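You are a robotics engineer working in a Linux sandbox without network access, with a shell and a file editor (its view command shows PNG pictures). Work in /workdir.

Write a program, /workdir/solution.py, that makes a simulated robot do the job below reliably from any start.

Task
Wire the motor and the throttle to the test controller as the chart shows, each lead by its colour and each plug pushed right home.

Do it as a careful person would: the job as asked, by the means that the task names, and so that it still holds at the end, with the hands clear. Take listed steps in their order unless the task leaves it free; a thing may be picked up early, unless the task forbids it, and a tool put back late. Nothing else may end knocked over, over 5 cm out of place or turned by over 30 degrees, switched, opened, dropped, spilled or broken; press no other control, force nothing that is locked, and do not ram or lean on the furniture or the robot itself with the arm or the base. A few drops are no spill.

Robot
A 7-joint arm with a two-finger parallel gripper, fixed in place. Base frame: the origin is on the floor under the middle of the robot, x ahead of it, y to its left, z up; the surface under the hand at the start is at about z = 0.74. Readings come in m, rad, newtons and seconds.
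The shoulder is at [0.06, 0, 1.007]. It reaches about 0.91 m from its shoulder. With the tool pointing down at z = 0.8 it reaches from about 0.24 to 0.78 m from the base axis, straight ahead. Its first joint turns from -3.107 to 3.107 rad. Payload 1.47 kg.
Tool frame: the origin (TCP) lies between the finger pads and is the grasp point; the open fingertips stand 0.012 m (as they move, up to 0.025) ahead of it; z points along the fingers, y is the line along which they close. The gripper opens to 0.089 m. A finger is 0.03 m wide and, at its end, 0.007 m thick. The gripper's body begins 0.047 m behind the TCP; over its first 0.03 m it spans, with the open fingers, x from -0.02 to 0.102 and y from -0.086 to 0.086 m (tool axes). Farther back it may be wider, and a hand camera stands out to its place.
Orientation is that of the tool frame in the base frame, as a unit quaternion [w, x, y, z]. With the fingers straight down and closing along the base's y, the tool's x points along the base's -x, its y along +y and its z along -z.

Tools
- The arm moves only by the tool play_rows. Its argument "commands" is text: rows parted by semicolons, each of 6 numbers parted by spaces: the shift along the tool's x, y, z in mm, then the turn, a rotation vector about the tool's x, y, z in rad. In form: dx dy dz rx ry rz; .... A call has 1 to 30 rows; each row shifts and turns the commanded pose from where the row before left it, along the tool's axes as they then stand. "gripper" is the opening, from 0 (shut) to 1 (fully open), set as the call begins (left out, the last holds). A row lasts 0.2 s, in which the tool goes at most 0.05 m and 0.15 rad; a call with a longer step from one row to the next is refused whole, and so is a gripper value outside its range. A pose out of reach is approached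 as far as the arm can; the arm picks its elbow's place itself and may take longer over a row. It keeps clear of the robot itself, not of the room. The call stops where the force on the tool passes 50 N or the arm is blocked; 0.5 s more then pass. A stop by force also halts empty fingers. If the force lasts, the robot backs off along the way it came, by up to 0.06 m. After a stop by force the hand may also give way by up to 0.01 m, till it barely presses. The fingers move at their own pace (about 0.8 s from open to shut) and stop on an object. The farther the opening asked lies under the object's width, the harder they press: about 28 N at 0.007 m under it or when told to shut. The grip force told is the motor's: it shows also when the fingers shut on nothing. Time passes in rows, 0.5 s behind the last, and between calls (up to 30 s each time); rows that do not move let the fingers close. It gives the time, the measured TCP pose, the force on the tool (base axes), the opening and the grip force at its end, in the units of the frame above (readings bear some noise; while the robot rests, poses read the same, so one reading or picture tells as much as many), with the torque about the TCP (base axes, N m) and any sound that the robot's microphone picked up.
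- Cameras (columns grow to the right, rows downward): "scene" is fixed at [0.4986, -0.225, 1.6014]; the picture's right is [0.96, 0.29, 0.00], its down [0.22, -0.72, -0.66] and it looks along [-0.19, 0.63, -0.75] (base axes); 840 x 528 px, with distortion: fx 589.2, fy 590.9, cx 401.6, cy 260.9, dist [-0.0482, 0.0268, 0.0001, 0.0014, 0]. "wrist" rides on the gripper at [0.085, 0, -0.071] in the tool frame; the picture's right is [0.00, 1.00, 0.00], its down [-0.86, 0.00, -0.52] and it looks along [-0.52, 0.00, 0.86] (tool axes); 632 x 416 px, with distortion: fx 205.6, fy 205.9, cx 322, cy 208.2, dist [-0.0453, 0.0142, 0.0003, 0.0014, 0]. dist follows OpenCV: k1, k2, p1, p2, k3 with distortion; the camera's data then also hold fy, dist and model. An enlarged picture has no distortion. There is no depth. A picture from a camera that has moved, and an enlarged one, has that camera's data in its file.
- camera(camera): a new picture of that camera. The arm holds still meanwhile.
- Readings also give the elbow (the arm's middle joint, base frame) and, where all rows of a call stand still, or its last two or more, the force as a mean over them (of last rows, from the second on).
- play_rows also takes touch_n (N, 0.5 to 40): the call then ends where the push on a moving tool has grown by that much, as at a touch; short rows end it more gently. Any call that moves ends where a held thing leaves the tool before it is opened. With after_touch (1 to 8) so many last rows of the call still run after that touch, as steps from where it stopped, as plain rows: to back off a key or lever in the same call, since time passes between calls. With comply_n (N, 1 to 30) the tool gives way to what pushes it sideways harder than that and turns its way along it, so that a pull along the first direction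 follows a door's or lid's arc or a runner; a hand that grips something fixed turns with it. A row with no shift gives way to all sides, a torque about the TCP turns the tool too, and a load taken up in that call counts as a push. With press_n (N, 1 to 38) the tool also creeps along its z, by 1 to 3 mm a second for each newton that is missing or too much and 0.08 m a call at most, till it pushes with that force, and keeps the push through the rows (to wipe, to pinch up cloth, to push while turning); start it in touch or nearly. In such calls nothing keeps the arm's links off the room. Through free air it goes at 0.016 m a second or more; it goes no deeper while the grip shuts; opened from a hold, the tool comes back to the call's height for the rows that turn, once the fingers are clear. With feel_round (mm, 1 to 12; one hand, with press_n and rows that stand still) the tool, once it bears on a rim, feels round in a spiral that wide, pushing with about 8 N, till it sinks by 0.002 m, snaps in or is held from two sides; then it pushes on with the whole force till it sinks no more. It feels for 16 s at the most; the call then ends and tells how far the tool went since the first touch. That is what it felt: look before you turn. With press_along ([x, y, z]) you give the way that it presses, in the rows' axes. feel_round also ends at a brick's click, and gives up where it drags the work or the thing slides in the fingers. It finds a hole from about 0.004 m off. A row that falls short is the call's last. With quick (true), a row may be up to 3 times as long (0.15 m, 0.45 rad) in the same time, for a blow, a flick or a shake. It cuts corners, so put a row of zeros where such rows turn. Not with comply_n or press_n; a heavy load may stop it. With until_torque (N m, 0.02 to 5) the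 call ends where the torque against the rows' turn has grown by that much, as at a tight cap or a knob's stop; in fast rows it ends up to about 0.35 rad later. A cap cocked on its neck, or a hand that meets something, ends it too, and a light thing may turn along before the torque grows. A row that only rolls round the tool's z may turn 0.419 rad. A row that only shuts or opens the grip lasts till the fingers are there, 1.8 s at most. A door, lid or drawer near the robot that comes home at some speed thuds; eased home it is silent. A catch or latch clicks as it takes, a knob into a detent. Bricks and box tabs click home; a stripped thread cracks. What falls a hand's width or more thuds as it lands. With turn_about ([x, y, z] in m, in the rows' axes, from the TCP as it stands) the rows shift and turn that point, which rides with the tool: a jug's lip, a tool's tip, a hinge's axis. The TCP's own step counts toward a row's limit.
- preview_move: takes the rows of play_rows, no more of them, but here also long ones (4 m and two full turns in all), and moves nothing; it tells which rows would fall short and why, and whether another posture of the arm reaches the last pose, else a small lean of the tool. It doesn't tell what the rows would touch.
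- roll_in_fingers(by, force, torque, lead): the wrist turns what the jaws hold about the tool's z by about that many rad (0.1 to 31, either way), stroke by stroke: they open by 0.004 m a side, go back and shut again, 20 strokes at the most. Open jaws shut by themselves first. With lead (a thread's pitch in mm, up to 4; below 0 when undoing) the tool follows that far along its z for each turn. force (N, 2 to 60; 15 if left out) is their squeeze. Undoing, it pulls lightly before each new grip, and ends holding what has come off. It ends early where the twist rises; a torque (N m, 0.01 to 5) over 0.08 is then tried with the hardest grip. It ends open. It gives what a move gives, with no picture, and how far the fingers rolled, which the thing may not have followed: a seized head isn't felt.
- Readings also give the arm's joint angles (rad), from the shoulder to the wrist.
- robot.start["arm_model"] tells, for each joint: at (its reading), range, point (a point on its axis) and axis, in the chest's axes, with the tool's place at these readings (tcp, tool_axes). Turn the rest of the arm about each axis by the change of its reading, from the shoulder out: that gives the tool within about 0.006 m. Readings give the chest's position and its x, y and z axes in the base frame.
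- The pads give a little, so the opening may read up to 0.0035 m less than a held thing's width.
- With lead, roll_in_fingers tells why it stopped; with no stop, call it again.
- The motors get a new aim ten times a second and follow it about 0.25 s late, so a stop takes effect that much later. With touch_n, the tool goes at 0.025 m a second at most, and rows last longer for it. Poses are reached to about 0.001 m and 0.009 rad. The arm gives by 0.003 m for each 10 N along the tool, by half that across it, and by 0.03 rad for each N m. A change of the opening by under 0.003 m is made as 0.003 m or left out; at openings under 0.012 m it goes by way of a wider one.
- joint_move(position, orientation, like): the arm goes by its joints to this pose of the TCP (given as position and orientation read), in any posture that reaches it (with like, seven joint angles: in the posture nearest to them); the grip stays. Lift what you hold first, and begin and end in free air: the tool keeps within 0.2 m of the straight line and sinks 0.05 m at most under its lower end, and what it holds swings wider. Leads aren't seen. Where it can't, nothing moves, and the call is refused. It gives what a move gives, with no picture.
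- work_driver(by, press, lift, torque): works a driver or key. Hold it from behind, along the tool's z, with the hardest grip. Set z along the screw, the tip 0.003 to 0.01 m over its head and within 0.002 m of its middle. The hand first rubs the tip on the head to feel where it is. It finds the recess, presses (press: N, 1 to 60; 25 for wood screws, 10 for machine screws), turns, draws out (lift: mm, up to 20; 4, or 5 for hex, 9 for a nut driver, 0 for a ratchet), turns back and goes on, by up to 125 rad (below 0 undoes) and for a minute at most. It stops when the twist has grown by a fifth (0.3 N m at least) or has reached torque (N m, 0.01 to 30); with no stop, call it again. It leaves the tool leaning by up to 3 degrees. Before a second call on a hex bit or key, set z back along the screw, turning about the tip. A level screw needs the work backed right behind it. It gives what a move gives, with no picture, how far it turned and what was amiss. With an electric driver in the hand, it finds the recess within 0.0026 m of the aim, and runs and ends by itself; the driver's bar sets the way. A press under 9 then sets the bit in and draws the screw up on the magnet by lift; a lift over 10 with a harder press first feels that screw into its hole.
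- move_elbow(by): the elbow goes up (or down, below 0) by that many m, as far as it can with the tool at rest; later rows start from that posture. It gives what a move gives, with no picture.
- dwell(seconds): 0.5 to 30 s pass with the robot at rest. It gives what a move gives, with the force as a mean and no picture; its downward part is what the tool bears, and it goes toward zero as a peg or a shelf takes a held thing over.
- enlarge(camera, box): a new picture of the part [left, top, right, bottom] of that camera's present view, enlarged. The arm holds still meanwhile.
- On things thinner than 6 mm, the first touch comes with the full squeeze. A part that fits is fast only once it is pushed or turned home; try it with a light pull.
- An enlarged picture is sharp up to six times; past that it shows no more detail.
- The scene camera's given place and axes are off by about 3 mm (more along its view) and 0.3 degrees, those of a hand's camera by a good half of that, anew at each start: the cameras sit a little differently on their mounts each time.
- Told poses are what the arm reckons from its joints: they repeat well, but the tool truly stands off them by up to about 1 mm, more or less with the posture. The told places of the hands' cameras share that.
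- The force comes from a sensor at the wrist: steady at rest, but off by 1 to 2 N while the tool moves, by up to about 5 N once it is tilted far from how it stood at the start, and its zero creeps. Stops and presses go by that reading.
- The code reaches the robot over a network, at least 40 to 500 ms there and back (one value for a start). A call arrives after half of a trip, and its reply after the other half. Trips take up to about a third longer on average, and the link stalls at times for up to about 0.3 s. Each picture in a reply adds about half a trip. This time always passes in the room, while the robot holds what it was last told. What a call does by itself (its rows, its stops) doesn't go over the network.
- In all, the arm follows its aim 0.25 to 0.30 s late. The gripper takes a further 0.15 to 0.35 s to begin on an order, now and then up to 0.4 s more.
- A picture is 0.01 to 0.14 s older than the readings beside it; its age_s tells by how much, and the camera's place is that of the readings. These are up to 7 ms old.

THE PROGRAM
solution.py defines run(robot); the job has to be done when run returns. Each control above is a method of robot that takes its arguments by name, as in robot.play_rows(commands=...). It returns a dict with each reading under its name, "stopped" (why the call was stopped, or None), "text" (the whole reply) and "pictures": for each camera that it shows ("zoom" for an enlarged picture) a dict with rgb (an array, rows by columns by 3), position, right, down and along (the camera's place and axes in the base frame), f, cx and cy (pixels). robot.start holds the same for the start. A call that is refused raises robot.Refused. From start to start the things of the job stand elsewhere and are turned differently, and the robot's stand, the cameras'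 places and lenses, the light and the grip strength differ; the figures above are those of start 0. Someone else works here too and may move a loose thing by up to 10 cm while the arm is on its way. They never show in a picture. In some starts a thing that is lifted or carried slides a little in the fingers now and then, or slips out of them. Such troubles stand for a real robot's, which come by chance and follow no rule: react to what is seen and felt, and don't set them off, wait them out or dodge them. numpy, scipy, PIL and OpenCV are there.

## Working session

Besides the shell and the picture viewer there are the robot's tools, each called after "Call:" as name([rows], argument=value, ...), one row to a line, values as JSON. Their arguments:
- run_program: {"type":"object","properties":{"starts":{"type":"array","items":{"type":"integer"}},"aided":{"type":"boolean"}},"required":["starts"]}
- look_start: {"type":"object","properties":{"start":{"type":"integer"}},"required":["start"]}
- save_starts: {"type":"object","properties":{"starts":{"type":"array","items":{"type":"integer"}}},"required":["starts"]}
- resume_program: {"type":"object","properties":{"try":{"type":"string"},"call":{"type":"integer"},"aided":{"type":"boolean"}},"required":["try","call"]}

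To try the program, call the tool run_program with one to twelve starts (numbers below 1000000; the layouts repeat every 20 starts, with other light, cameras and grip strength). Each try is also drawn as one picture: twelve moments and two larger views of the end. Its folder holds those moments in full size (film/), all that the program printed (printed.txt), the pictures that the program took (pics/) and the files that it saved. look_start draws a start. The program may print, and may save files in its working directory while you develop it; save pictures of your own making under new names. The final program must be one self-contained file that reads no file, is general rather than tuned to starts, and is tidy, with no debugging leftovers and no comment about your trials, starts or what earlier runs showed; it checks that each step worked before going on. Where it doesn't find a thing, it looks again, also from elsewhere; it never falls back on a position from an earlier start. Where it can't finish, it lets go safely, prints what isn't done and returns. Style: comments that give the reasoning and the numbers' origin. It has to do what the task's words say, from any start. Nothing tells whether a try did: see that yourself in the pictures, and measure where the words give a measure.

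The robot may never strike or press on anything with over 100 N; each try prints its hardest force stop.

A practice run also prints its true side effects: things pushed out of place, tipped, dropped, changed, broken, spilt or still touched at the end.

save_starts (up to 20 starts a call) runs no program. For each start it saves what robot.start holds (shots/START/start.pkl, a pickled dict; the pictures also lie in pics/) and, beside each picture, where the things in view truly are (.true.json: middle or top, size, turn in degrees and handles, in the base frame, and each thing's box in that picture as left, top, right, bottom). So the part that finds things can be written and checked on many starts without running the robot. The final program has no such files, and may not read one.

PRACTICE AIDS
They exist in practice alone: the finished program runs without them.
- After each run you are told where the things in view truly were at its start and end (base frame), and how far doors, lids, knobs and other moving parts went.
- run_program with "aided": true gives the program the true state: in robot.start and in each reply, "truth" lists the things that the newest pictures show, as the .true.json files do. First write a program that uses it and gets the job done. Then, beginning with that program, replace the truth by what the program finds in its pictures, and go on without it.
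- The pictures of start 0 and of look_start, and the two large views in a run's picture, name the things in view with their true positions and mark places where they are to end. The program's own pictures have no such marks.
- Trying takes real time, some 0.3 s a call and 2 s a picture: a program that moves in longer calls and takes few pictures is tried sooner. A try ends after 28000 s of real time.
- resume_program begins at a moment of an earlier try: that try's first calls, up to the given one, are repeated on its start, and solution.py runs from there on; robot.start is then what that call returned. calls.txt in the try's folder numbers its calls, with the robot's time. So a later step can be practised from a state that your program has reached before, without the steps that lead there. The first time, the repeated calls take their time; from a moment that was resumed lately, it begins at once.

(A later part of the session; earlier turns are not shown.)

```bash
cd /workdir && cat src/h_plan.py
```

```text
# One plug and the socket that it is to go into; `other` is the lead's second plug while that is loose and in sight.
Step = collections.namedtuple("Step", "plug socket other")


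def cord_line(first, second):
    """Roughly how a cord lies between two plugs: a curve of its length that leaves each along its axis."""
    t = np.linspace(0, 1, 60)[:, None]
    for handle in np.arange(0.03, 0.4, 0.01):
        a, b, d, c = (plug.points([-BODY[0] - BOOT - back, 0, 0])[:2] for plug in (first, second) for back in (0, handle))
        curve = (1 - t) ** 3 * a + 3 * (1 - t) ** 2 * t * b + 3 * (1 - t) * t ** 2 * c + t ** 3 * d
        if np.linalg.norm(np.diff(curve, axis=0), axis=1).sum() > CORD_LENGTH:
            break
    return curve


def trail(chain, shift):
    """A chain of points after its last one is drawn along a shift, each following the one before it."""
    chain, links = chain.copy(), np.linalg.norm(np.diff(chain, axis=0), axis=1)
    for _ in range(12):
        chain[-1] += shift / 12
        for k in reversed(range(len(links))):
            away = chain[k] - chain[k + 1]
            chain[k] = chain[k + 1] + away * links[k] / (np.hypot(*away) + 1e-9)
    return chain


def cord_grasp(point, yaw, lean):
    """The pads' lowest edge on the bench, at a point of a cord's axis."""
    pose = Pose(point, yaw, lean)
    return pose.shifted(-pose.axes @ [-FINGER_HALF if lean else 0.0, 0, FINGER_TIP] - UP * 0.002)


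class Planner(Bench):
    """Decides which plug comes next, how it is taken, and how an awkward one is brought into the open."""

    def __init__(self, robot):
        super().__init__(robot)
        self.wiring = {}
        self.seen = None
        self.awkward = []
        self.failures = collections.Counter()

    def free_sockets(self, colour):
        return [name for name in self.wiring[colour] if name not in self.seated]

    def plug_in(self, socket, colour):
        return Plug.lying(colour, self.row.socket(socket) - self.row.normal * BODY[0], self.row.yaw)

    def plug_on_bench(self, colour, at, yaw):
        return Plug.lying(colour, [at[0], at[1], self.row.origin[2] + BODY[2]], yaw)

    def home(self, held, socket, gap=0.0):
        return holding(held, self.row.socket(socket) - self.row.normal * (BODY[0] + gap), self.row.yaw)

    def direct_grasp(self, plug, socket):
        """A grasp with which the plug can go straight into its socket, or None.

        The less the hand leans, the more of the pads bears on the plug; but it has to lean to keep its camera off
        the motor's wheel, and leaning reaches farther. 2.5 degrees are kept in hand for a plug that lies tilted.
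        """
        for lean in rad([15, 20, 25, 29]):
            grasp, less = grasp_pose(plug, plug.yaw, lean), grasp_pose(plug, plug.yaw, lean - rad(2.5))
            if self.fits(grasp) and all(self.fits(self.home(plug.seen_from(pose.at, pose.axes), socket))
                                        for pose in (grasp, less)):
                return grasp
        return None

    def any_grasp(self, plug):
        """A grasp that only serves to lay the plug down elsewhere, or None."""
        poses = [grasp_pose(plug, plug.yaw + flip, rad(lean)) for lean in (8, 0, 18, 28) for flip in (0, np.pi)]
        return next((pose for pose in poses if self.fits(pose)), None)

    def is_awkward(self, colour, at):
        """Whether a grip at this place has failed before."""
        return any(name == colour and np.linalg.norm(place - at) < 0.012 for name, place in self.awkward)

    def hidden_plug(self, colour):
        """A stand-in for a plug that doesn't show: where its cord, followed from the seated end, goes out of sight."""
        for socket in set(self.wiring[colour]) & set(self.seated):
            # The cord's first stretch hangs in the air, so the map may show it 15 mm aside.
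            cord = self.seen.cord(self.plug_in(socket, colour), CORD_LENGTH, leeway=0.015)
            if len(cord) > 15:
                yaw = np.arctan2(*(cord[-1] - cord[-4])[1::-1])
                plug = self.plug_on_bench(colour, cord[-1] + heading(yaw) * (BODY[0] + BOOT), yaw)
                self.awkward.append((colour, plug.at))
                return [plug]
        return []

    def open_steps(self):
        """Each loose plug with its socket. A lead's left plug goes left, so that its cord gets no twist."""
        steps = []
        for colour in self.wiring:
            sockets = self.free_sockets(colour)
            plugs = sorted(self.seen.plugs[colour][:len(sockets)], key=lambda plug: self.row.local(plug.at)[0])
            if len(plugs) == 2:
                steps += [Step(plugs[k], sockets[k], plugs[1 - k]) for k in (0, 1)]
            elif plugs:
                s = self.row.local(plugs[0].at)[0]
                steps.append(Step(plugs[0], min(sockets, key=lambda name: abs(SOCKETS[name] - s)), None))
        return steps or [Step(plug, self.free_sockets(colour)[0], None) for colour in self.wiring
                         if self.free_sockets(colour) for plug in self.hidden_plug(colour)]

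    def next_step(self):
        """The first step of the order in which the fewest plugs come to lie under a cord before their turn."""
        steps = {step.socket: step for step in self.open_steps()}
        if not steps:
            raise Trouble("no loose plug is in sight")

        @functools.lru_cache(None)
        def buried(socket, colour, moved):
            """The chance that a plug lies under a lead once the ends named in `moved` are plugged in."""
            plug = steps[socket].plug
            if not moved:
                return float(plug.under == colour)
            ends = [self.plug_in(name, colour) if name in moved or name not in steps else steps[name].plug
                    for name in self.wiring[colour]]
            line = cord_line(*ends)
            if colour == plug.colour:
                line = line[30:] if socket == self.wiring[colour][0] else line[:30]
            bodies = [end.points([[x, 0, 0] for x in (-0.012, 0, 0.012)])[:, :2] for end in ends if end is not plug]
            distance = cKDTree(np.vstack([line] + bodies)).query(plug.points([[-0.012, 0, 0], [0.012, 0, 0]])[:, :2])[0]
            # The fingers reach 21 mm to each side, and the curve is good to about as much.
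            return np.exp(-(distance.min() / 0.028) ** 2)

        @functools.lru_cache(None)
        def going_first(socket):
            """Of a lead's two plugs, first goes one that is easy to take and needn't pass or drag the other."""
            plug, _, other = steps[socket]
            beyond = (SOCKETS[socket] - self.row.local(other.at)[0]) * (1 if socket == self.wiring[plug.colour][1] else -1)
            hard = self.is_awkward(plug.colour, plug.at) or not self.direct_grasp(plug, socket)
            return 0.7 * (beyond < 0) + 0.4 * hard + 0.3 * abs(beyond)

        @functools.lru_cache(None)
        def best(done):
            moved = {colour: tuple(name for name in pair if name in done) for colour, pair in self.wiring.items()}
            half_done = sum(len(set(self.free_sockets(colour)) - done) == 1 for colour in self.wiring)
            options = []
            for socket in steps.keys() - done:
                plug, _, other = steps[socket]
                cost = sum(buried(socket, colour, moved[colour]) for colour in self.wiring) + 0.01 * half_done
                if other is not None and not moved[plug.colour]:
                    cost += going_first(socket)
                # A plug that keeps failing mustn't hold up the others.
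                cost += 0.3 * max(0, self.failures[socket] - 3) * (len(steps) - len(done))
                options.append((cost + best(done | {socket})[0], socket))
            return min(options, default=(0.0, None))

        say("plan", round(best(frozenset())[0], 2), {k: self.row.local(v.plug.at)[:2].round(2).tolist() for k, v in steps.items()})
        return steps[best(frozenset())[1]]

    def anchor(self, step):
        """Where the cord's far end is: at the seated plug's boot, or at the other loose plug's; None if unknown."""
        ends = [self.plug_in(name, step.plug.colour) for name in self.wiring[step.plug.colour] if name in self.seated]
        end = ends[0] if ends else step.other
        return None if end is None else end.points([-BODY[0] - BOOT, 0, 0])

    def merit(self, plug, step):
        """How well a plug would lie: None unless it could be plugged in from there, else more for more room."""
        s, n, _ = self.row.local(plug.at)
        if n < -0.22 or abs(s) > 0.46:
            return None
        # Stiff cord doesn't land quite as reckoned, so the grasp has to work 12 mm nearer to the boxes as well.
        nearer = self.row.normal * 0.012 - self.row.axes[:, 0] * 0.012 * np.sign(s)
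        if not all(self.direct_grasp(Plug(plug.colour, plug.at + by, plug.axes), step.socket) for by in (nearer, 0)):
            return None
        gap = self.seen.gap(plug.colour, plug.points([[x, 0, 0] for x in (-0.022, -0.011, 0, 0.011)]))
        merit = min(gap, 0.03) / 0.012 - 0.3 * abs(wrap(plug.yaw - self.row.yaw))
        if step.other is not None:
            crossed = (s > self.row.local(step.other.at)[0]) == (step.socket == self.wiring[plug.colour][0])
            merit -= 1.5 * crossed + 2 * (np.linalg.norm(step.other.at - plug.at) < 0.045)
        return merit

    def plan_lay_down(self, held, step):
        """The hand's pose that lays a held plug on the best free place nearby, or None."""
        now, anchor, options = held.carried_by(self.arm.at, self.arm.axes), self.anchor(step), []
        for shift in lattice((self.row.axes[:, 0], 0.12, 0.03), (self.row.normal, 0.15, 0.03)):
            for yaw in self.row.yaw + rad([0, -35, 35, -70, 70]):
                plug = self.plug_on_bench(held.colour, now.at + shift, yaw)
                taut = anchor is not None and np.linalg.norm(plug.points([-0.06, 0, 0]) - anchor) > CORD_LENGTH - 0.10
                pose = holding(held, plug.at + UP * 0.001, yaw)
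                if not taut and self.row.local(plug.at)[1] < -0.06 and self.fits(pose):
                    merit = self.merit(plug, step)
                    if merit is not None:
                        options.append((merit - 5 * np.linalg.norm(shift), pose))
        return max(options, key=lambda option: option[0])[1] if options else None

    def plan_drag(self, step):
        """(point of the cord, grasp, shift) for the pull that should leave the plug lying best, or None."""
        plug, options = step.plug, []
        cord = self.seen.cord(plug, 0.24)
        fixed = self.anchor(step) if step.other is None else None
        chain = np.vstack([plug.points([BODY[0], 0, 0]), cord])[:, :2]
        for k in range(5, len(cord) - 2, 2):
            point, yaw = cord[k], np.arctan2(*(cord[k - 2] - cord[k + 2])[1::-1])
            grasps = [cord_grasp(point, yaw + flip, rad(lean)) for lean in (0, 14, 28) for flip in (0, np.pi)]
            grasp = next((pose for pose in grasps if self.fits(pose, CORD_OPENING)), None)
            if grasp is None or self.is_awkward(plug.colour, point):
                continue
            free = self.seen.finger_room(plug.colour, point, yaw)
            for angle, length in itertools.product(rad([0, -25, 25, -50, 50, -75, 75]), (0.04, 0.07, 0.10, 0.14, 0.18)):
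                shift = -heading(yaw + angle) * length
                s, n, _ = self.row.local(point + shift)
                slack = np.inf if fixed is None else CORD_LENGTH - 0.006 * k - np.linalg.norm(point + shift - fixed)
                way = grasp.toward(grasp.shifted(shift), 0.03)
                if n < -0.28 or abs(s) > 0.5 or slack < 0.02 or not all(self.fits(p, CORD_OPENING) for p in way):
                    continue
                front, boot = trail(chain[:k + 2], shift[:2])[:2]
                ahead = np.arctan2(*(front - boot)[::-1])
                after = self.plug_on_bench(plug.colour, front - heading(ahead)[:2] * BODY[0], ahead)
                merit = self.merit(after, step)
                if merit is None:
                    # No single pull may do; then any that brings the plug toward the free bench is a step on.
                    goal = self.row.base([np.clip(SOCKETS[step.socket], -0.25, 0.25), -0.13, 0])
                    merit = -3 + 15 * (np.linalg.norm(plug.at - goal) - np.linalg.norm(after.at - goal))
                # A finger that lands on another cord can't close on this one.
                score = merit - min(100 * (1 - free), 4 + 10 * (1 - free)) - 3 * length - 0.02 * k - 0.3 * abs(angle)
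                options.append((score, point, grasp, shift))
        return max(options, key=lambda option: option[0])[1:] if options else None
```

```bash
cd /workdir && cat src/i_work.py src/z_log.py
```

```text
GIVE = 0.00045       # m that the arm gives for each newton of a level push, measured against a seated plug
PUSH_N = 42          # plugs need up to about 35 N, and the robot stops by itself at 50 N
# Where the pin is aimed, right of and above the socket as seen. It finds the hole from about 1.5 mm off.
AIMS = [(0, 0), (0, 0.002), (0, -0.002), (0.002, 0), (-0.002, 0)]


class Job(Planner):
    """Plugs the leads in."""

    def __init__(self, robot):
        super().__init__(robot)
        self.held = None
        self.grey = None
        self.confirmed = set()

    # ---- Taking and carrying a plug ----

    def look_closely(self, grasp, point):
        """A sight from straight above a point, with the hand drawn back from its grasp so as not to hide it."""
        pose = grasp.shifted(UP * 0.055 - heading(grasp.yaw) * 0.035)
        while self.room(pose) < 0.004:
            pose = pose.shifted(UP * 0.01)
        self.travel(pose, GRIP_OPENING)
        self.arm.rest()
        sight = self.sight(point, 3)
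        self.grey = sight.grey
        return sight

    def measure_lying(self, plug, grasp):
        """The plug as it lies now (somebody may have moved it), and whether a cord lies where the fingers go."""
        sight = self.look_closely(grasp, plug.at)
        near = [found for found in sight.plugs(plug.colour) if np.linalg.norm(found.at - plug.at) < 0.02]
        if not near:
            raise Trouble("the %s plug isn't where it was seen" % plug.colour)
        fit = fit_lying(sight.view, near[0], sight.grey)
        say("lying", plug.colour, self.row.local(fit.at).round(4), np.degrees(turn_vector(turn(-UP * self.row.yaw) @ fit.axes)).round(1), round(near[0].support, 2), round(fit.support, 2), round(fit.filled, 2), sight.cover(fit))
        best = fit if fit.support > 0.55 else near[0]
        plug = self.plug_on_bench(plug.colour, best.at, best.yaw)
        plug.under = sight.cover(best)
        beside = plug.points(corners(np.arange(-0.028, 0.017, 0.002), np.arange(-0.021, 0.022, 0.002), (-0.005,)))
        return plug, (sight.read(sight.others(plug.colour), beside) > 0.5).sum() > 4

    def descend(self, pose, width):
        """Down to a pose, feeling the last 18 mm; returns how far above it the fingers were stopped."""
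        arm = self.arm
        self.travel(pose.shifted(UP * 0.018), width)
        arm.settle(pose.shifted(UP * 0.018))
        if arm.go(pose, step=0.003, touch_n=2.5):
            arm.shift(UP * 0.0007)
        return arm.at[2] - pose.at[2]

    def take(self, plug, grasp, crowded):
        """Grips and lifts a plug. Beside a cord the fingertips stay 4.3 mm up, so that they close above it."""
        arm, over_cord = self.arm, grasp.shifted(UP * 0.004)
        self.awkward.append((plug.colour, plug.at))
        self.descend(over_cord if crowded else grasp, GRIP_OPENING)
        if arm.at[2] > grasp.at[2] + 0.007:
            raise Trouble("something lies beside the %s plug" % plug.colour)
        arm.grip(0)
        if arm.width > 0.016 and arm.at[2] < grasp.at[2] + 0.003:
            arm.grip(GRIP_OPENING)
            arm.go(over_cord)
            arm.grip(0)
        say("width", arm.width, "crowded", crowded, "height", round(arm.at[2] - grasp.at[2], 4))
        if not 0.011 < arm.width < 0.016:
            raise Trouble("the fingers didn't close on the %s plug alone" % plug.colour)
        # The pads have centred the plug and squared it to themselves.
        facing = 0 if np.cos(plug.yaw - grasp.yaw) > 0 else np.pi
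        held = Plug(plug.colour, (plug.at - arm.at) @ arm.axes * [1, 0, 1], arm.axes.T @ turn(UP * (arm.pose.yaw + facing)))
        # A cord that has come between the fingers above the plug would be carried off with it.
        view, gripped = arm.look(plug.at, 5), held.carried_by(arm.at, arm.axes)
        top = gripped.points(corners(np.linspace(-0.012, 0.012, 13), np.linspace(-0.005, 0.005, 6), (BODY[2],)))
        own = np.nan_to_num(view.sample(top, own_colour(view, plug.colour, self.grey)))
        say("own top", round(own.mean(), 2))
        if own.mean() < 0.85:
            raise Trouble("a cord lies over the %s plug" % plug.colour)
        self.held = held
        self.awkward.pop()
        self.carry(arm.pose.shifted(UP * (CARRY_H - BODY[2])))
        self.measure_held()

    def carry(self, *poses):
        """Moves the held plug, and stops before a snagged cord could pull another plug out."""
        arm = self.arm
        stopped = arm.go(*poses, step=0.01, touch_n=SNAG_N)
        if arm.width < 0.011:
            colour, self.held = self.held.colour, None
            raise Trouble("the %s plug slipped out of the fingers" % colour)
        if np.linalg.norm(arm.at - poses[-1].at) > 0.005:
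            say("carry", stopped)
            raise Trouble("the %s lead couldn't be carried on" % self.held.colour)

    def measure_held(self):
        """Finds how the plug sits between the pads."""
        arm = self.arm
        guess = self.held.carried_by(arm.at, arm.axes)
        view = arm.look(guess.points([0.004, 0, 0]), 4.5)
        fit = fit_held(view, guess, self.grey)
        change = fit.seen_from(guess.at, guess.axes)
        say("held", (change.at * 1000).round(1), np.degrees(turn_vector(change.axes)).round(1), round(fit.support, 2), round(fit.filled, 2))
        if fit.support < 0.45 or fit.filled < 0.5:
            raise Trouble("the %s plug doesn't show clearly in the fingers" % guess.colour)
        self.held = fit.seen_from(arm.at, arm.axes)

    def way_to(self, goal, lanes):
        """Level corners of a way for the held plug: out to a lane along the row, turning there, and in again."""
        start, outline = self.arm.pose, self.held.points(corners((-0.023, 0.029), (-0.008, 0.008), (-0.007,)))

        def in_lane(pose, n):
            here = self.row.local(pose.at + pose.axes @ self.held.at)[1]
            return pose.shifted(self.row.normal * min(0.0, n - here))

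        def clear(pose):
            plug_room = distance_to_things(self.row.local(pose.at + outline @ pose.axes.T), self.seated).min()
            return min(self.room(pose, 0.015), plug_room - 0.002) if in_reach(pose) else -1.0

        ways = [[in_lane(start, n), in_lane(goal, n), goal] for n in lanes]
        rooms = []
        for way in ways:
            rooms.append(min(clear(pose) for a, b in zip([start] + way, way) for pose in a.toward(b, 0.01)))
            if rooms[-1] > min(0.004, clear(start) - 0.0005, clear(goal) - 0.0005):
                return way
        if max(rooms) < -0.002:
            raise Trouble("there is no free way for the %s plug" % self.held.colour)
        return ways[int(np.argmax(rooms))]

    def let_go(self, height=0.09):
        """Lowers a held plug until it touches, opens the fingers a little and rises straight out of the leads."""
        arm = self.arm
        if self.held is not None and arm.width > 0.011:
            now = self.held.carried_by(arm.at, arm.axes)
            s, n, h = self.row.local(now.at)
            back = max(0.0, n + 0.10) if abs(s) < 0.33 and h > 0.02 else 0.0
            low = arm.pose.shifted(UP * (BODY[2] + 0.002 - h) - self.row.normal * back)
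            while self.room(low) < 0 and low.at[2] < arm.at[2]:
                low = low.shifted(UP * 0.004)
            if back > 0.002:
                arm.shift(-self.row.normal * back, step=0.01, touch_n=SNAG_N)
            arm.shift(UP * (low.at[2] - arm.at[2]), step=0.005, touch_n=3)
        self.held = None
        if arm.width < GRIP_OPENING - 0.004:
            arm.grip(GRIP_OPENING)
        goal = arm.pose.raised_to(height)
        # If a cord has caught on a finger, the hand goes down again and steps aside before it rises once more.
        for aside in (-arm.axes[:, 0], arm.axes[:, 1], -arm.axes[:, 1]):
            if goal.at[2] < arm.at[2] + 0.003 or not arm.go(within_reach(goal), step=0.02, touch_n=SNAG_N):
                return
            say("snag on rising", arm.force)
            step = aside * [0.015, 0.015, 0]
            if self.room(arm.pose.shifted(step - UP * 0.01)) > 0:
                arm.shift(step - UP * 0.01, step=0.005, touch_n=SNAG_N)
                goal = goal.shifted(step)

    # ---- Plugging in ----

    def push(self, line, reach):
        """Pushes along the sockets' axis, at most `reach` past the start; returns (snapped, how far the hand went).

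        The arm gives unequally in different directions, so a plain push would cock the plug and jam it. Instead the
        push grows by some newtons at a time, and each step also takes out the side force that the last one left.
        Until the first touch, the steps keep the hand on the line through the point `line`.
        """
        arm, row = self.arm, self.row
        arm.rest(2)
        zero, start, ordered, arm.sounds = arm.force, arm.at, np.zeros(3), ""
        touched, last_steps = False, 0
        for _ in range(40):
            force, went = (arm.force - zero) @ row.axes, (arm.at - start) @ row.normal
            say("  push", round(went * 1000, 1), force.round(1), ((arm.at - line) @ row.axes * 1000)[::2].round(1), arm.sounds)
            touched |= np.linalg.norm(force) > 2.0
            last_steps += ("snap" in arm.sounds and -force[1] > 20) or -force[1] > PUSH_N - 4
            on_panel = -force[1] > 14 and went < reach[0]
            if last_steps > 2 - ("snap" in arm.sounds) or on_panel or went > reach[1] or arm.width < 0.005:
                break
            step = GIVE * force if touched else 0.7 * (line - arm.at) @ row.axes
            step[1] = GIVE * min(7, PUSH_N + force[1]) if touched else 0.0015
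            ordered += row.axes @ step
            if arm.play([np.r_[row.axes @ step @ arm.axes * 1000, 0, 0, 0]]):
                return "snap" in arm.sounds, went
        # Taking back what the arm has given leaves it without force, and the plug where it is.
        arm.play([np.r_[0.9 * (arm.at - start - ordered) @ arm.axes * 1000, 0, 0, 0]])
        say("pushed", round(went * 1000, 1), round(-force[1]), arm.sounds, "left", ((arm.force - zero) @ row.axes).round(1), "off line", ((arm.at - line) @ row.axes * 1000)[::2].round(1))
        return "snap" in arm.sounds, went

    def insert(self, step):
        """Carries the held plug to its socket and pushes it in; returns whether it was heard to snap."""
        arm, row, socket, colour = self.arm, self.row, step.socket, self.held.colour
        above, gap = UP * (CARRY_H - SOCKET_H), PIN[colour] + 0.0045
        # A plug that is dragged along at the cord's other end has to be drawn clear of the boxes first.
        dragging = step.other is not None and np.linalg.norm(step.other.at - row.socket(socket)) > 0.3
        lanes = (-0.15, -0.18, -0.12, -0.21) if dragging else (-0.06, -0.09, -0.12, -0.15, -0.18, -0.21)
        self.carry(*self.way_to(self.home(self.held, socket, 0.032).shifted(above), lanes))
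        for right, up in AIMS:
            self.measure_held()
            if not self.fits(self.home(self.held, socket, 0.003)):
                raise Trouble("the %s plug has slid in the fingers" % colour)
            before = self.home(self.held, socket, gap).shifted(row.axes @ [right, 0, up])
            self.carry(before.shifted(-row.normal * 0.005), before)
            gap_now = gap - (arm.at - before.at) @ row.normal
            # A pin that meets the panel is stopped at once; in its hole it goes 3 mm or more before it gets tight.
            entered = gap_now - PIN[colour] + 0.002
            snapped, went = self.push(before.at, (entered, gap_now + 0.006))
            if snapped or went > entered + 0.002:
                return snapped
            arm.shift(-row.normal * (0.032 - gap_now + went), step=0.005)
            self.carry(self.home(self.held, socket, 0.032).shifted(above))
        raise Trouble("the %s plug doesn't go into %s" % (colour, socket))

    def gap_at(self, socket, colour):
        """How far a plug stands out of a socket, seen from straight above it; None if there is none."""
        guess = self.plug_in(socket, colour)
        self.station(SOCKETS[socket], -0.035, 0.19, 20, width=GRIP_OPENING)
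        fit = fit_seated(self.arm.look(guess.at, 5), guess, self.grey)
        say("seated", socket, (fit.seen_from(guess.at, guess.axes).at * 1000).round(1), round(fit.support, 2), round(fit.filled, 2))
        return -fit.seen_from(guess.at, guess.axes).at[0] if fit.support > 0.45 and fit.filled > 0.5 else None

    def push_home(self, socket, gap):
        """Pushes on the back of a plug's body with the fingers round its boot, where nothing can slide."""
        arm, row, lean = self.arm, self.row, rad(25)
        front = FINGER_HALF * np.cos(lean) + FINGER_TIP * np.sin(lean)
        drop = FINGER_TIP * np.cos(lean) - FINGER_HALF * np.sin(lean)
        at = row.socket(socket) - row.normal * (gap + 2 * BODY[0] + 0.003 + front) + UP * (drop - 0.001)
        if self.descend(Pose(at, row.yaw, lean), 0.02) > 0.004:
            raise Trouble("something is in the way behind the plug in %s" % socket)
        arm.grip(0.009)
        snapped, _ = self.push(at, (0.0, gap + 0.009))
        arm.grip(0.02)
        arm.shift(-row.normal * 0.002)
        self.let_go()
        return snapped

    def confirm(self, socket, colour, snapped):
        """Looks at a plug in its socket, and pushes it again unless it has snapped in and sits flush.

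        The look is good to about 1 mm, and a plug that hasn't snapped in stands out by 2 mm or more.
        """
        self.seated[socket] = colour
        self.confirmed.discard(socket)
        for pushes in range(3):
            gap = self.gap_at(socket, colour)
            if gap is None:
                del self.seated[socket]
                break
            if gap < (0.0018 if snapped else 0.0012) and (snapped or pushes):
                return self.confirmed.add(socket)
            if pushes < 2:
                snapped = self.push_home(socket, max(gap, 0.0))
        raise Trouble("the %s plug isn't home in %s" % (colour, socket))

    # ---- Clearing an awkward plug ----

    def lay_down(self, step):
        """Lays the held plug where it can be taken better, pointing toward the boxes as far as may be."""
        pose = self.plan_lay_down(self.held, step)
        if pose is not None:
            self.carry(*self.way_to(pose.shifted(UP * (CARRY_H - BODY[2])), (0.2, -0.09, -0.12, -0.15, -0.18)))
            self.arm.go(pose, step=0.005, touch_n=3)
        self.let_go()

    def drag(self, colour, point, grasp, shift):
        """Pinches the cord and draws it over the bench, and the plug behind it."""
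        arm = self.arm
        self.awkward.append((colour, point))
        sight = self.look_closely(grasp, point)
        side, offsets = grasp.axes[:, 1], np.arange(-0.012, 0.0121, 0.0005)
        strip = point + offsets[:, None, None] * side + np.linspace(-0.008, 0.008, 9)[:, None] * heading(grasp.yaw)
        profile = ndimage.gaussian_filter1d(sight.read(sight.own[colour], strip).mean(1), 2)
        say("drag", colour, self.row.local(point).round(3), (shift @ self.row.axes).round(3), round(profile.max(), 2), round(offsets[profile.argmax()], 4), round(self.seen.finger_room(colour, point, grasp.yaw), 3))
        if profile.max() < 0.4:
            raise Trouble("the %s cord isn't where it was seen" % colour)
        grasp = grasp.shifted(side * offsets[profile.argmax()])
        self.descend(grasp.shifted(-UP * 0.002), CORD_OPENING)
        arm.grip(0)
        say("cord width", arm.width, round(arm.at[2] - grasp.at[2], 4))
        if not 0.002 < arm.width < 0.0055:
            raise Trouble("the fingers didn't close on the %s cord alone" % colour)
        start = arm.pose.shifted(UP * 0.016)
        arm.go(start, start.shifted(shift), step=0.01, touch_n=SNAG_N)
        arm.shift(-UP * 0.010, step=0.005, touch_n=3)
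        self.let_go()

    # ---- The whole job ----

    def work_on(self, step):
        """Plugs one end of a lead in or, if that can't be done as it lies, shifts it."""
        plug, socket, colour = step.plug, step.socket, step.plug.colour
        say("next", colour, socket, self.row.local(plug.at).round(3), round(np.degrees(wrap(plug.yaw - self.row.yaw))), plug.under, self.is_awkward(colour, plug.at), round(plug.support, 2))
        grasp = self.direct_grasp(plug, socket) or self.any_grasp(plug)
        if grasp and not self.is_awkward(colour, plug.at):
            plug, crowded = self.measure_lying(plug, grasp)
            step, direct = step._replace(plug=plug), self.direct_grasp(plug, socket)
            grasp = direct or self.any_grasp(plug)
            if grasp and not plug.under:
                self.take(plug, grasp, crowded)
                if not direct or not self.fits(self.home(self.held, socket, 0.002)):
                    return self.lay_down(step)
                snapped = self.insert(step)
                self.held = None
                self.let_go()
                return self.confirm(socket, colour, snapped)
        pull = self.plan_drag(step)
        if pull is None:
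            self.awkward.clear()
            raise Trouble("neither the %s plug nor its cord can be taken" % colour)
        return self.drag(colour, *pull)

    def check_all(self):
        """Looks at each socket once more, since a later cord may have tugged at an earlier plug."""
        for socket, colour in sorted(self.seated.items(), key=lambda item: SOCKETS[item[0]]):
            self.confirm(socket, colour, True)

    def wire(self):
        """Returns whether all ten plugs were seen to be home."""
        self.find_boxes()
        self.calibrate()
        self.measure_sockets()
        self.wiring = self.read_wiring()
        # Ten plugs take ten rounds; the rest are for clearing awkward plugs and for second tries.
        for _ in range(40):
            wanted = {colour: len(self.free_sockets(colour)) for colour in self.wiring if self.free_sockets(colour)}
            socket = None
            try:
                if not wanted:
                    self.check_all()
                    return True
                self.seen = self.survey(wanted)
                step = self.next_step()
                socket = step.socket
                self.work_on(step)
            except (Trouble, self.arm.robot.Refused) as trouble:
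                print("Trying again: %s." % str(trouble)[:80])
                say("TROUBLE", trouble)
                self.failures[socket] += 1
                self.let_go(0.2)
        return False


def run(robot):
    job = Job(robot)
    try:
        done = job.wire()
    except (Trouble, robot.Refused) as trouble:
        print("Giving up: %s." % trouble)
        done = False
    if job.row is not None:
        job.let_go()
        job.arm.go(within_reach(job.arm.pose.raised_to(ALOFT_H)))
    if done:
        print("All ten plugs are home.")
    else:
        print("Not done. Sockets not seen to be wired: %s." % ", ".join(name for name in SOCKETS if name not in job.confirmed))

# ---- development logger ----
import pickle as _pk, time as _tm, traceback as _tb
class _Log:
    def __init__(s, r):
        s._r=r; s.start=r.start; s.Refused=r.Refused; s._f=open('out.txt','w'); s._p=open('log.pkl','wb'); s._n=0
        _pk.dump(('start',{},r.start),s._p)
    def __getattr__(s,name):
        fn=getattr(s._r,name)
        def call(**kw):
            t=_tm.time()
            try: o=fn(**kw)
            except s.Refused as e:
                _pk.dump((name,kw,str(e)),s._p); print('REFUSED',name,e,file=s._f,flush=True); raise
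            s._n+=1
            _pk.dump((name,kw,o),s._p); s._p.flush()
            k={a:(b if a!='commands' else '%d rows'%(b.count(';')+1)) for a,b in kw.items()}
            if 'position' in o and name not in ('camera','enlarge'):
                known=('time_s','position','orientation','wrist_force','torque','grip_width','grasp_force','joint','elbow','chest')
                extra=' | '.join(l for l in o['text'].split('\n') if not l.startswith(known))
                print('#%d t=%.1f %s p=%s F=%s T=%s w=%.4f g=%s J=%s %s (%.1fs)'%(s._n,o['time_s'],k,o['position'],o['wrist_force'],o['torque'],o['grip_width'],o['grasp_force'],[round(j,2) for j in o['joint angles']],extra,_tm.time()-t),file=s._f,flush=True)
            else: print('#%d %s %s %s'%(s._n,name,k,o['text'][:200] if name=='preview_move' else ''),file=s._f,flush=True)
            return o
        return call
_run=run
def run(robot):
    global say
    L=_Log(robot)
    def say(*a): print('   >',*a,file=L._f,flush=True)
    try: _run(L)
    except Exception: print(_tb.format_exc()); print(_tb.format_exc(),file=L._f,flush=True)
```

```bash
cd /workdir && cat src/b_fit.py src/c_sockets.py src/d_chart.py src/e_room.py
```

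```text
# Plug frame: origin in the middle of the body, x toward the pin, z up as it sits in its socket.
BODY = np.array([0.015, 0.0075, 0.007])
CHAMFER = 0.002
BOOT = 0.008
PIN = {"yellow": 0.010, "green": 0.010, "blue": 0.010, "white": 0.013, "red": 0.014}
PIN_HALF = {"yellow": 0.0027, "green": 0.0027, "blue": 0.0027, "white": 0.006, "red": 0.00175}
# Each lead's colour as a multiple of the bench's grey.
TINT = {"yellow": (1.88, 1.66, 0.55), "green": (0.50, 1.38, 0.65), "blue": (0.55, 0.93, 1.60),
        "red": (1.75, 0.50, 0.45)}


def pieces(a, b):
    """A line cut into pieces of about 4 mm."""
    cuts = np.linspace(a, b, 1 + max(1, round(np.linalg.norm(b - a) / 0.004)))
    return np.stack([cuts[:-1], cuts[1:]], 1)


def body_edges(half=BODY, chamfer=CHAMFER):
    """The chamfered body's edges cut into short pieces: their ends, and the two faces that meet there."""
    signs = np.array(np.meshgrid([-1, 1], [-1, 1], [-1, 1])).reshape(3, -1).T
    corners = np.vstack([signs * (half - chamfer * (1 - axis)) for axis in np.eye(3)])
    normals = [n for n in np.array(np.meshgrid([-1, 0, 1], [-1, 0, 1], [-1, 0, 1])).reshape(3, -1).T if n.any()]
    faces = [set(np.nonzero(corners @ n > (corners @ n).max() - 1e-9)[0]) for n in normals]
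    ends, meeting = [], []
    for i, first in enumerate(faces):
        for j, second in enumerate(faces[:i]):
            if len(first & second) == 2:
                for piece in pieces(*corners[sorted(first & second)]):
                    ends.append(piece)
                    meeting.append([normals[i] / np.linalg.norm(normals[i]), normals[j] / np.linalg.norm(normals[j])])
    return np.array(ends), np.array(meeting)


EDGE_ENDS, EDGE_FACES = body_edges()


def ramp(value, low, high):
    return np.clip((value - low) / (high - low), 0, 1).astype(np.float32)


def colour_maps(ratio, low, high):
    """For an image divided by the bench's grey: how much each pixel belongs to each coloured lead.

    A pixel of the right hue counts from `low` to `high` times the lead's full saturation.
    """
    level = ratio.mean(-1)
    chroma = ratio - level[..., None]
    size = np.linalg.norm(chroma, axis=-1) + 1e-6
    maps = {}
    for name, tint in TINT.items():
        hue = np.array(tint) / np.mean(tint) - 1
        vivid = ramp(size / np.maximum(level, 0.55) / np.linalg.norm(hue), low, high)
        maps[name] = vivid * ramp(chroma @ (hue / np.linalg.norm(hue)) / size, 0.86, 0.92)
    return maps


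class Plug:
    """A plug's colour and pose (in the base frame, or in the tool frame while it is held)."""

    def __init__(self, colour, at, axes):
        self.colour, self.at, self.axes = colour, np.array(at, float), np.array(axes, float)
        self.support, self.filled, self.under = 0.0, 0.0, None

    @classmethod
    def lying(cls, colour, at, yaw):
        return cls(colour, at, turn(UP * yaw))

    @property
    def yaw(self):
        return np.arctan2(self.axes[1, 0], self.axes[0, 0])

    def points(self, local):
        return self.at + np.asarray(local, float) @ self.axes.T

    def overlaps(self, other):
        """Two finds that share their body or their boot can't be two plugs."""
        ends = [[0, 0, 0], [-BODY[0] - BOOT / 2, 0, 0]]
        return (np.linalg.norm(self.points(ends) - other.points(ends), axis=1) < [0.014, 0.007]).any()

    def moved(self, change):
        """Shifted along, and turned about, its own axes."""
        return Plug(self.colour, self.points(change[:3]), self.axes @ turn(change[3:]))

    def seen_from(self, at, axes):
        return Plug(self.colour, (self.at - at) @ axes, axes.T @ self.axes)

    def carried_by(self, at, axes):
        return Plug(self.colour, at + axes @ self.at, axes @ self.axes)

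    def edges(self, eye, with_pin):
        """Visible edge pieces in the plug frame, and which of them form the body's outline."""
        eye = (eye - self.at) @ self.axes
        middles = EDGE_ENDS.mean(1)
        sight = (eye - middles) / np.linalg.norm(eye - middles, axis=1, keepdims=True)
        facing = np.einsum("efk,ek->ef", EDGE_FACES, sight) > 0.06
        shown = facing.any(1)
        if not with_pin:
            return EDGE_ENDS[shown], ~facing[shown].all(1)
        # Seen from above, the pin hides the middle of the body's lower front edge.
        radius, tip = PIN_HALF[self.colour], BODY[0] + PIN[self.colour]
        shown &= (middles[:, 0] < 0.012) | (middles[:, 2] > 0.004) | (abs(middles[:, 1]) > radius)
        # A pin tapers by 1 mm over its last 2 mm; the blade is 8 mm thick, and the boot is 8 mm across.
        top = 0.004 if self.colour == "white" else 0.0
        lines = [[[0.017, y, top], [tip - 0.002, y, top]] for y in (-radius, radius)]
        lines += [[[-0.0185, y, 0], [-BODY[0] - BOOT, y, 0]] for y in (-0.004, 0.004)]
        lines += [[[-BODY[0] - BOOT, y, 0.0039] for y in (-0.001, 0.001)]]
        if self.colour == "white":
            lines += [[[x, y, z] for y in (-0.005, 0.005)] for x, z in ((tip - 0.002, top), (tip, top - 0.001))]
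        extra = np.vstack([pieces(*np.array(line)) for line in lines])
        return np.vstack([EDGE_ENDS[shown], extra]), np.r_[~facing[shown].all(1), np.zeros(len(extra), bool)]


def across(ends):
    """Unit normals of pixel segments."""
    along = ends[..., 1, :] - ends[..., 0, :]
    return along[..., ::-1] * [1, -1] / (np.linalg.norm(along, axis=-1, keepdims=True) + 1e-9)


def edge_profiles(image, ends, normals, offsets):
    """Image values across pixel segments, averaged along each: (segment, offset[, channel])."""
    on_line = ends[:, :1] + np.linspace(0.15, 0.85, 9)[:, None] * (ends[:, 1:] - ends[:, :1])
    return sample(image, on_line[:, :, None] + offsets[:, None] * normals[:, None, None]).mean(1)


def peaks(strength, offsets):
    """Place (to a fraction of a step) and height of each row's maximum; height 0 if it lies at an end."""
    strength = np.nan_to_num(strength)
    best = strength.argmax(1)
    inner = np.clip(best, 1, len(offsets) - 2)
    a, b, c = (strength[np.arange(len(best)), inner + k] for k in (-1, 0, 1))
    fraction = np.clip(0.5 * (a - c) / np.minimum(a - 2 * b + c, -1e-9), -1, 1)
    return offsets[inner] + fraction * (offsets[1] - offsets[0]), np.where(best == inner, b, 0)


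def edge_image(view):
    return cv2.GaussianBlur(np.log(view.rgb.astype(np.float32) + 30), (0, 0), 0.8)


def pixels_per_metre(view, point):
    return view.f[0] / ((point - view.at) @ view.axes[:, 2])


def search_plug(view, guess, own, turns, shifts, with_pin):
    """The few best of all given turns and shifts: edges on steps in the picture, own colour inside the outline."""
    scale = pixels_per_metre(view, guess.at)
    image = edge_image(view)
    du, dv = (cv2.Sobel(image, cv2.CV_32F, k, 1 - k) / 8 for k in (1, 0))
    angles = np.arange(8) * np.pi / 8
    slopes = [np.linalg.norm(du * np.cos(a) + dv * np.sin(a), axis=2) for a in angles]
    creases = []
    for k in range(8):
        step = np.maximum(slopes[k] - slopes[k - 4], 0)
        step = cv2.dilate(step / (step + 0.012), np.ones((3, 3)))
        creases.append(cv2.GaussianBlur(step, (0, 0), 0.00012 * scale))
    creases = np.array(creases)

    def read(maps, pixels, *index):
        u, v = np.moveaxis(np.clip(np.rint(pixels).astype(int), 0, view.size - 1), -1, 0)
        return maps[index + (v, u)]

    found = []
    for spin in turns:
        plug = guess.moved(np.r_[0, 0, 0, spin])
        local, outline = plug.edges(view.at, with_pin)
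        ends = view.pixels(plug.points(local))
        normals = across(ends)
        normals *= np.sign(np.sum(normals * (ends.mean(1) - view.pixels(plug.at)), 1))[:, None]
        length = np.linalg.norm(ends[:, 1] - ends[:, 0], axis=1)
        kind = np.rint(np.arctan2(normals[:, 1], normals[:, 0]) / angles[1]).astype(int) % 8
        middle = view.pixels(plug.points(local.mean(1)) + shifts[:, None])
        side = normals[outline] * 0.0006 * scale
        enclosed = read(own, middle[:, outline] - side) - read(own, middle[:, outline] + side)
        score = read(creases, middle, kind) @ length / length.sum()
        score += 0.4 * enclosed @ length[outline] / length[outline].sum()
        found.append((score.max(), Plug(plug.colour, plug.at + shifts[score.argmax()], plug.axes)))
    return [plug for _, plug in sorted(found, key=lambda pair: -pair[0])[:4]]


def refine_plug(view, plug, spread, with_pin):
    """Pull the model's edges onto the picture's. `spread` is how far each of the six freedoms may stray."""
    image, scale = edge_image(view), pixels_per_metre(view, plug.at)
    change, spread = np.zeros(6), np.array(spread, float)
    for reach in (0.0010, 0.0008, 0.0006, 0.0005, 0.0004):
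        now = plug.moved(change)
        local = now.edges(view.at, with_pin)[0]
        ends = view.pixels(now.points(local))
        normals, offsets = across(ends), np.linspace(-1, 1, 21) * max(reach * scale, 2.0)
        slope = np.gradient(edge_profiles(image, ends, normals, offsets), offsets, axis=1)
        shift, height = peaks(np.linalg.norm(slope, axis=2), offsets)
        length = np.minimum(np.linalg.norm(ends[:, 1] - ends[:, 0], axis=1) / scale / 0.004, 1)
        weight = np.sqrt(length) * height / (height + 0.03)
        target = ends.mean(1) + shift[:, None] * normals
        noise = max(0.00008 * scale, 0.4)

        def misses(trial):
            return np.sum((view.pixels(plug.moved(trial).points(local.mean(1))) - target) * normals, 1) / noise

        for _ in range(4):
            miss = misses(change)
            slopes = np.column_stack([(misses(change + 0.01 * unit) - miss) / 0.01 for unit in np.diag(spread)])
            trust = weight ** 2 / (1 + (miss * 0.0004 / reach / 1.5) ** 2)
            system = slopes.T @ (slopes * trust[:, None]) + np.eye(6)
            change = change - spread * np.linalg.solve(system, slopes.T @ (trust * miss) + change / spread)
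    result = plug.moved(change)
    result.support = np.sum(length * (abs(misses(change)) < 2) * (height > 0.008)) / length.sum()
    return result


def own_colour(view, colour, grey):
    ratio = cv2.GaussianBlur(view.rgb.astype(np.float32), (0, 0), 1.0) / grey
    if colour != "white":
        return colour_maps(ratio, 0.17, 0.5)[colour]
    # Even in the hand's shadow the white plastic is a little warmer than the bench.
    level = ratio.mean(2)
    warm = (ratio[..., 0] - ratio[..., 2]) / (level + 0.1)
    return np.maximum(ramp(level, 1.15, 1.45), ramp(warm, 0.03, 0.08) * ramp(level, 0.5, 0.7)) * ramp(abs(warm), 0.4, 0.25)


def fit_plug(view, guess, grey, turns, shifts, spread, with_pin=True):
    own = own_colour(view, guess.colour, grey)
    starts = search_plug(view, guess, own, turns, shifts, with_pin)
    fits = [refine_plug(view, plug, spread, with_pin) for plug in starts]
    # Of fits that match about equally well, the one that is turned least from the guess is the likeliest.
    result = max(fits, key=lambda plug: plug.support - 0.15 * np.linalg.norm(turn_vector(guess.axes.T @ plug.axes)))
    face = result.points([[x, y, 0] for x in np.linspace(-0.011, 0.011, 8) for y in (-0.004, 0, 0.004)])
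    result.filled = float(np.nan_to_num(view.sample(face, own)).mean())
    return result


def lattice(*sides):
    """All sums of one multiple of each direction; a side is (direction, reach, step)."""
    points = np.zeros((1, 3))
    for direction, reach, step in sides:
        multiples = np.arange(-round(reach / step), round(reach / step) + 1) * step
        points = (points[:, None] + multiples[:, None] * np.asarray(direction, float)).reshape(-1, 3)
    return points


def fit_held(view, guess, grey):
    """Between the pads a plug can only slide in their plane and pivot about the line of the grip."""
    sight = (guess.at - view.at) / np.linalg.norm(guess.at - view.at)
    side = guess.axes[:, 1]
    shifts = lattice((sight, 0.009, 0.001), (np.cross(sight, side), 0.011, 0.00025), (side, 0.0012, 0.0004))
    return fit_plug(view, guess, grey, lattice(([0, 1, 0], rad(45), rad(3))), shifts,
                    [0.003, 0.001, 0.003, 0.01, 0.1, 0.01])


def fit_lying(view, guess, grey):
    shifts = lattice((guess.axes[:, 0], 0.004, 0.0004), (guess.axes[:, 1], 0.003, 0.0004))
    return fit_plug(view, guess, grey, lattice((UP, rad(10), rad(2))), shifts, [0.003, 0.003, 0.002, 0.1, 0.06, 0.05])


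def fit_seated(view, guess, grey):
    shifts = lattice((guess.axes[:, 0], 0.008, 0.0003), (guess.axes[:, 1], 0.0024, 0.0003)) - guess.axes[:, 0] * 0.005
    return fit_plug(view, guess, grey, [np.zeros(3)], shifts, [0.003, 0.002, 0.0003, 0.05, 0.01, 0.01], with_pin=False)


FINGER_TIP = 0.0253      # ahead of the TCP, at openings up to 0.03 m
FINGER_HALF = 0.016      # half a finger's width
FINGER_THICK = 0.0076


def camera_offset(view, at, axes, width):
    """How far the wrist camera truly sits off its told place (tool frame), from the outline of the black fingers."""
    inner, outer, lines, outward = width / 2, width / 2 + FINGER_THICK, [], []
    for side in (-1, 1):
        for a, b, away in (([FINGER_HALF, outer, 0.009], [FINGER_HALF, outer, 0.024], [0, 1, 0]),
                           ([0.013, inner, 0.0245], [-0.013, inner, 0.0245], [0, -1, 0]),
                           ([FINGER_HALF, inner + 0.003, FINGER_TIP], [FINGER_HALF, outer - 0.0005, FINGER_TIP], [1, 0, 1])):
            cuts = np.linspace(a, b, 5) * [1, side, 1]
            lines += list(zip(cuts, cuts[1:]))
            outward += [np.array(away) * [1, side, 1] * 0.001] * 4
    lines, outward = np.array(lines), np.array(outward)
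    image, scale = edge_image(view).mean(2), pixels_per_metre(view, at)
    offset, miss = np.zeros(3), None
    for reach in (0.005, 0.002, 0.0008):
        ends = view.pixels(at + (lines - offset) @ axes.T)
        normals, offsets = across(ends), np.arange(-reach * scale, reach * scale, 0.5)
        beyond = view.pixels(at + (lines.mean(1) + outward - offset) @ axes.T) - ends.mean(1)
        normals *= np.sign(np.sum(normals * beyond, 1))[:, None]
        shift, height = peaks(np.gradient(edge_profiles(image, ends, normals, offsets), axis=1), offsets)
        target = ends.mean(1) + shift[:, None] * normals

        def misses(trial):
            off_line = np.sum((view.pixels(at + (lines.mean(1) - trial) @ axes.T) - target) * normals, 1)
            return np.r_[off_line * (height > 0.02), trial / 0.02]

        offset = least_squares(misses, offset, loss="soft_l1", x_scale=0.001).x
        miss = np.where(height > 0.02, abs(misses(offset)[:-3]), np.inf) / scale
    return offset, miss


def hole_pixel(view, row, name):
    """The middle of a socket's dark opening, from a 22 mm patch of the panel; None if it doesn't show whole."""
    s, h = np.meshgrid(*[np.arange(-0.011, 0.0111, 0.0002)] * 2)
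    points = row.socket(name) + s[..., None] * row.axes[:, 0] + h[..., None] * UP
    light = view.sample(points, view.rgb.astype(np.float32).mean(2))
    if np.isnan(light).any():
        return None
    panel = np.percentile(light, 60)
    labels, count = ndimage.label(light < 0.72 * panel)
    middles = []
    for blob in (labels == k for k in range(1, count + 1)):
        # The smallest opening has 20 mm2, which is 500 of these samples.
        if blob.sum() > 250 and blob[1:-1, 1:-1].sum() == blob.sum():
            weight = ramp(light / panel, 0.85, 0.6) * ndimage.binary_dilation(blob, iterations=5)
            middles.append((points * weight[..., None]).sum((0, 1)) / weight.sum())
    if not middles:
        return None
    return view.pixels(min(middles, key=lambda p: np.linalg.norm(p - row.socket(name))))


def fit_row(views, row):
    """(Row, holes used, typical miss in m) that best explains the holes in several pictures."""
    seen = [(view, name, hole_pixel(view, row, name)) for view in views for name in SOCKETS]
    seen = [item for item in seen if item[2] is not None]
    if len(seen) < 4:
        return row, len(seen), np.inf

    def misses(x):
        trial, out = Row(row.origin + x[:3], row.yaw + x[3]), []
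        for view, name, pixel in seen:
            q = (trial.socket(name) - view.at) @ view.axes @ turn(x[4:])
            out.append((q[:2] / q[2] - (pixel - view.centre) / view.f) * q[2] / 0.0002)
        # The camera's axes are told to about 0.003 rad.
        return np.r_[np.ravel(out), x[4:] / 0.003]

    fit = least_squares(misses, np.zeros(7), loss="soft_l1", x_scale=0.001)
    return Row(row.origin + fit.x[:3], row.yaw + fit.x[3]), len(seen), 0.0002 * np.median(abs(fit.fun[:-3]))


def read_chart(view, row):
    """{colour: its two sockets} from a picture of the chart, or None if the lines don't show whole.

    The chart lists U, V, W downward on the left and A, B, C on the right, joined by lines in the leads' colours,
    with the throttle's red line below them. Only the HALL sockets take the white blades.
    """
    # The board leans back by about 32 degrees behind the boxes; unroll that plane at 2 mm a pixel.
    right, up = np.meshgrid(np.arange(-0.45, 0.55, 0.002), np.arange(-0.15, 0.50, 0.002))
    points = row.base(np.stack([right, 0.26 + up * np.sin(rad(32)), 0.085 + up * np.cos(rad(32))], -1))
    sheet = np.nan_to_num(view.sample(points, view.rgb.astype(np.float32)))
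    light = sheet.min(2)
    paper = np.median(sheet[light >= np.percentile(light, 92)], 0) + 1e-3
    maps = {name: share > 0.5 for name, share in colour_maps(sheet / paper * 2, 0.3, 0.6).items()}
    blank = ((sheet / paper).min(2) > 0.7).astype(np.float32)
    labels, count = ndimage.label(maps["red"])
    for bar in np.argsort(-np.bincount(labels.ravel())[1:])[:min(count, 12)] + 1:
        dots = np.argwhere(labels == bar)[:, ::-1].astype(float)
        middle = dots.mean(0)
        along = np.linalg.eigh((dots - middle).T @ (dots - middle))[1][:, 1]
        frame = np.sign(along[0]) * np.column_stack([along, [-along[1], along[0]]])
        length, thickness = np.ptp((dots - middle) @ frame, axis=0)
        if length < 30 or length < 5 * thickness or abs(along[0]) < 0.8:
            continue
        beside = corners(np.linspace(-0.35, 0.35, 8), (-0.12, 0.12), (0,))[:, :2] * length @ frame.T + middle
        if np.nan_to_num(sample(blank, beside)).mean() < 0.8:
            continue
        ends = {}
        for colour in ("yellow", "green", "blue"):
            # In lengths of the red line, the other three lie 0.6 to 1.2 above it and span the same gap.
            labels_here, _ = ndimage.label(maps[colour])
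            solid = maps[colour] & (np.bincount(labels_here.ravel())[labels_here] > 0.1 * len(dots))
            x, y = ((np.argwhere(solid)[:, ::-1] - middle) @ frame / length).T
            near = (abs(x) < 0.85) & (y > 0.3) & (y < 1.5)
            x, y = x[near], y[near]
            if len(x) and 0.85 < np.ptp(x) < 1.2:
                ends[colour] = (y[x < x.min() + 0.08].mean(), y[x > x.max() - 0.08].mean())
        if len(ends) < 3:
            continue
        gaps = np.diff(np.sort(list(ends.values()), axis=0), axis=0)
        if gaps.min() > 0.1 and gaps.max() < 1.5 * gaps.min():
            left, right = (sorted(ends, key=lambda colour: -ends[colour][side]) for side in (0, 1))
            wiring = {colour: ("UVW"[left.index(colour)], "ABC"[right.index(colour)]) for colour in ends}
            return {**wiring, "white": ("motor HALL", "HALL"), "red": ("SPEED", "OUT")}
    return None


# What stands on the bench, in the row's frame, measured in pictures. Blocks: s from, to, n from, to, top.
BLOCKS = [(-0.262, 0.277, 0.0, 0.145, 0.095),      # the three boxes
          (-0.055, 0.175, 0.028, 0.135, 0.108),    # cooling fins
          (-0.450, 0.550, 0.230, 0.600, 0.600)]    # the chart
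# Upright cylinders: s, n, radius, top.
DRUMS = [(-0.167, 0.08, 0.067, 0.146), (-0.167, 0.08, 0.047, 0.156), (-0.167, 0.08, 0.013, 0.179),   # wheel
         (0.233, 0.055, 0.018, 0.112)]                                                                # knob


def corners(*spans):
    return np.array(np.meshgrid(*spans)).reshape(3, -1).T


def finger_parts(width):
    """Corner points of the convex parts of both fingers, in the tool frame."""
    tip = np.interp(width, [0.031, 0.053, 0.089], [FINGER_TIP, 0.0227, 0.0124])
    knuckle = np.interp(width, [0.0, 0.015, 0.031, 0.089], [0.052, 0.058, 0.065, 0.086])
    inner, wide = width / 2, (-FINGER_HALF, FINGER_HALF)
    parts = [corners(wide, (inner, inner + FINGER_THICK), (tip - 0.042, tip)),
             corners(wide, (inner, inner + 0.0146), (tip - 0.042, tip - 0.010)),
             np.vstack([corners(wide, (inner, inner + 0.022), (tip - 0.036,)),
                        corners((-0.019, 0.019), (0.02, knuckle), (-0.042, -0.070))])]
    return parts + [part * [1, -1, 1] for part in parts]


PALM_PARTS = [np.vstack([corners((-0.02, 0.02), (-0.048, 0.048), (-0.047,)),
                         corners((-0.037, 0.037), (-0.04, 0.04), (-0.15, -0.25))]),
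              corners((-0.055, -0.032), (-0.014, 0.014), (-0.119, -0.083)),
              np.array([[x, y, z] for x, z in ((0.097, -0.066), (0.074, -0.078), (0.109, -0.086), (0.089, -0.098),
                                               (0.03, -0.14)) for y in (-0.014, 0.014)])]


@functools.lru_cache(None)
def hand_points(width):
    """Points all over the hand, at most about 12 mm apart, and the room that each is to keep."""
    points, margins = [], []
    for k, part in enumerate(finger_parts(width) + PALM_PARTS):
        lines = [np.linspace(a, b, 2 + int(np.linalg.norm(b - a) / 0.012)) for a, b in itertools.combinations(part, 2)]
        dots = np.vstack([part] + lines)
        points.append(dots[np.unique(np.rint(dots / 0.006), axis=0, return_index=True)[1]])
        margins.append(np.full(len(points[-1]), 0.0015 if k in (0, 1, 3, 4) else 0.005))
    return np.vstack(points), np.concatenate(margins)


def distance_to_things(local, seated=()):
    """How far points of the row's frame are from the boxes and from the plugs in the named sockets."""
    s, n, h = np.moveaxis(local, -1, 0)
    nearest = np.full(s.shape, np.inf)
    plugs = [(SOCKETS[name] - 0.0075, SOCKETS[name] + 0.0075, -0.042, 0.0, SOCKET_H + 0.007) for name in seated]
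    for s0, s1, n0, n1, top in BLOCKS + plugs:
        ds, dn = np.maximum(np.maximum(s0 - s, s - s1), 0), np.maximum(np.maximum(n0 - n, n - n1), 0)
        nearest = np.minimum(nearest, np.sqrt(ds ** 2 + dn ** 2 + np.maximum(h - top, 0) ** 2))
    for s0, n0, radius, top in DRUMS:
        nearest = np.minimum(nearest, np.hypot(np.maximum(np.hypot(s - s0, n - n0) - radius, 0), np.maximum(h - top, 0)))
    return nearest


def hand_room(row, pose, width, seated=()):
    """Spare room round the hand at this pose; below zero it would come too near to something."""
    points, margins = hand_points(round(width, 3))
    return np.min(distance_to_things(row.local(pose.at + points @ pose.axes.T), seated) - margins)


def in_reach(pose):
    """The wrist joint lies 0.247 m behind the TCP and 0.076 m aside; stretched out, it is 0.649 m from the shoulder."""
    flange = pose.at - 0.247 * pose.axes[:, 2] - SHOULDER
    along = flange @ pose.axes[:, 2]
    stretch = np.hypot(along, np.linalg.norm(flange - along * pose.axes[:, 2]) - 0.076)
    # The last joint turns 3.05 rad either way, and the joints before it use up to 0.6 of that.
    return 0.17 < stretch < 0.630 and abs(pose.twist) < 2.45


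def within_reach(pose):
    """The pose, drawn in toward the shoulder if need be."""
    for _ in range(30):
        if not in_reach(pose):
            pose = pose.shifted((SHOULDER - pose.at) * [0.01, 0.01, 0])
    return pose
```

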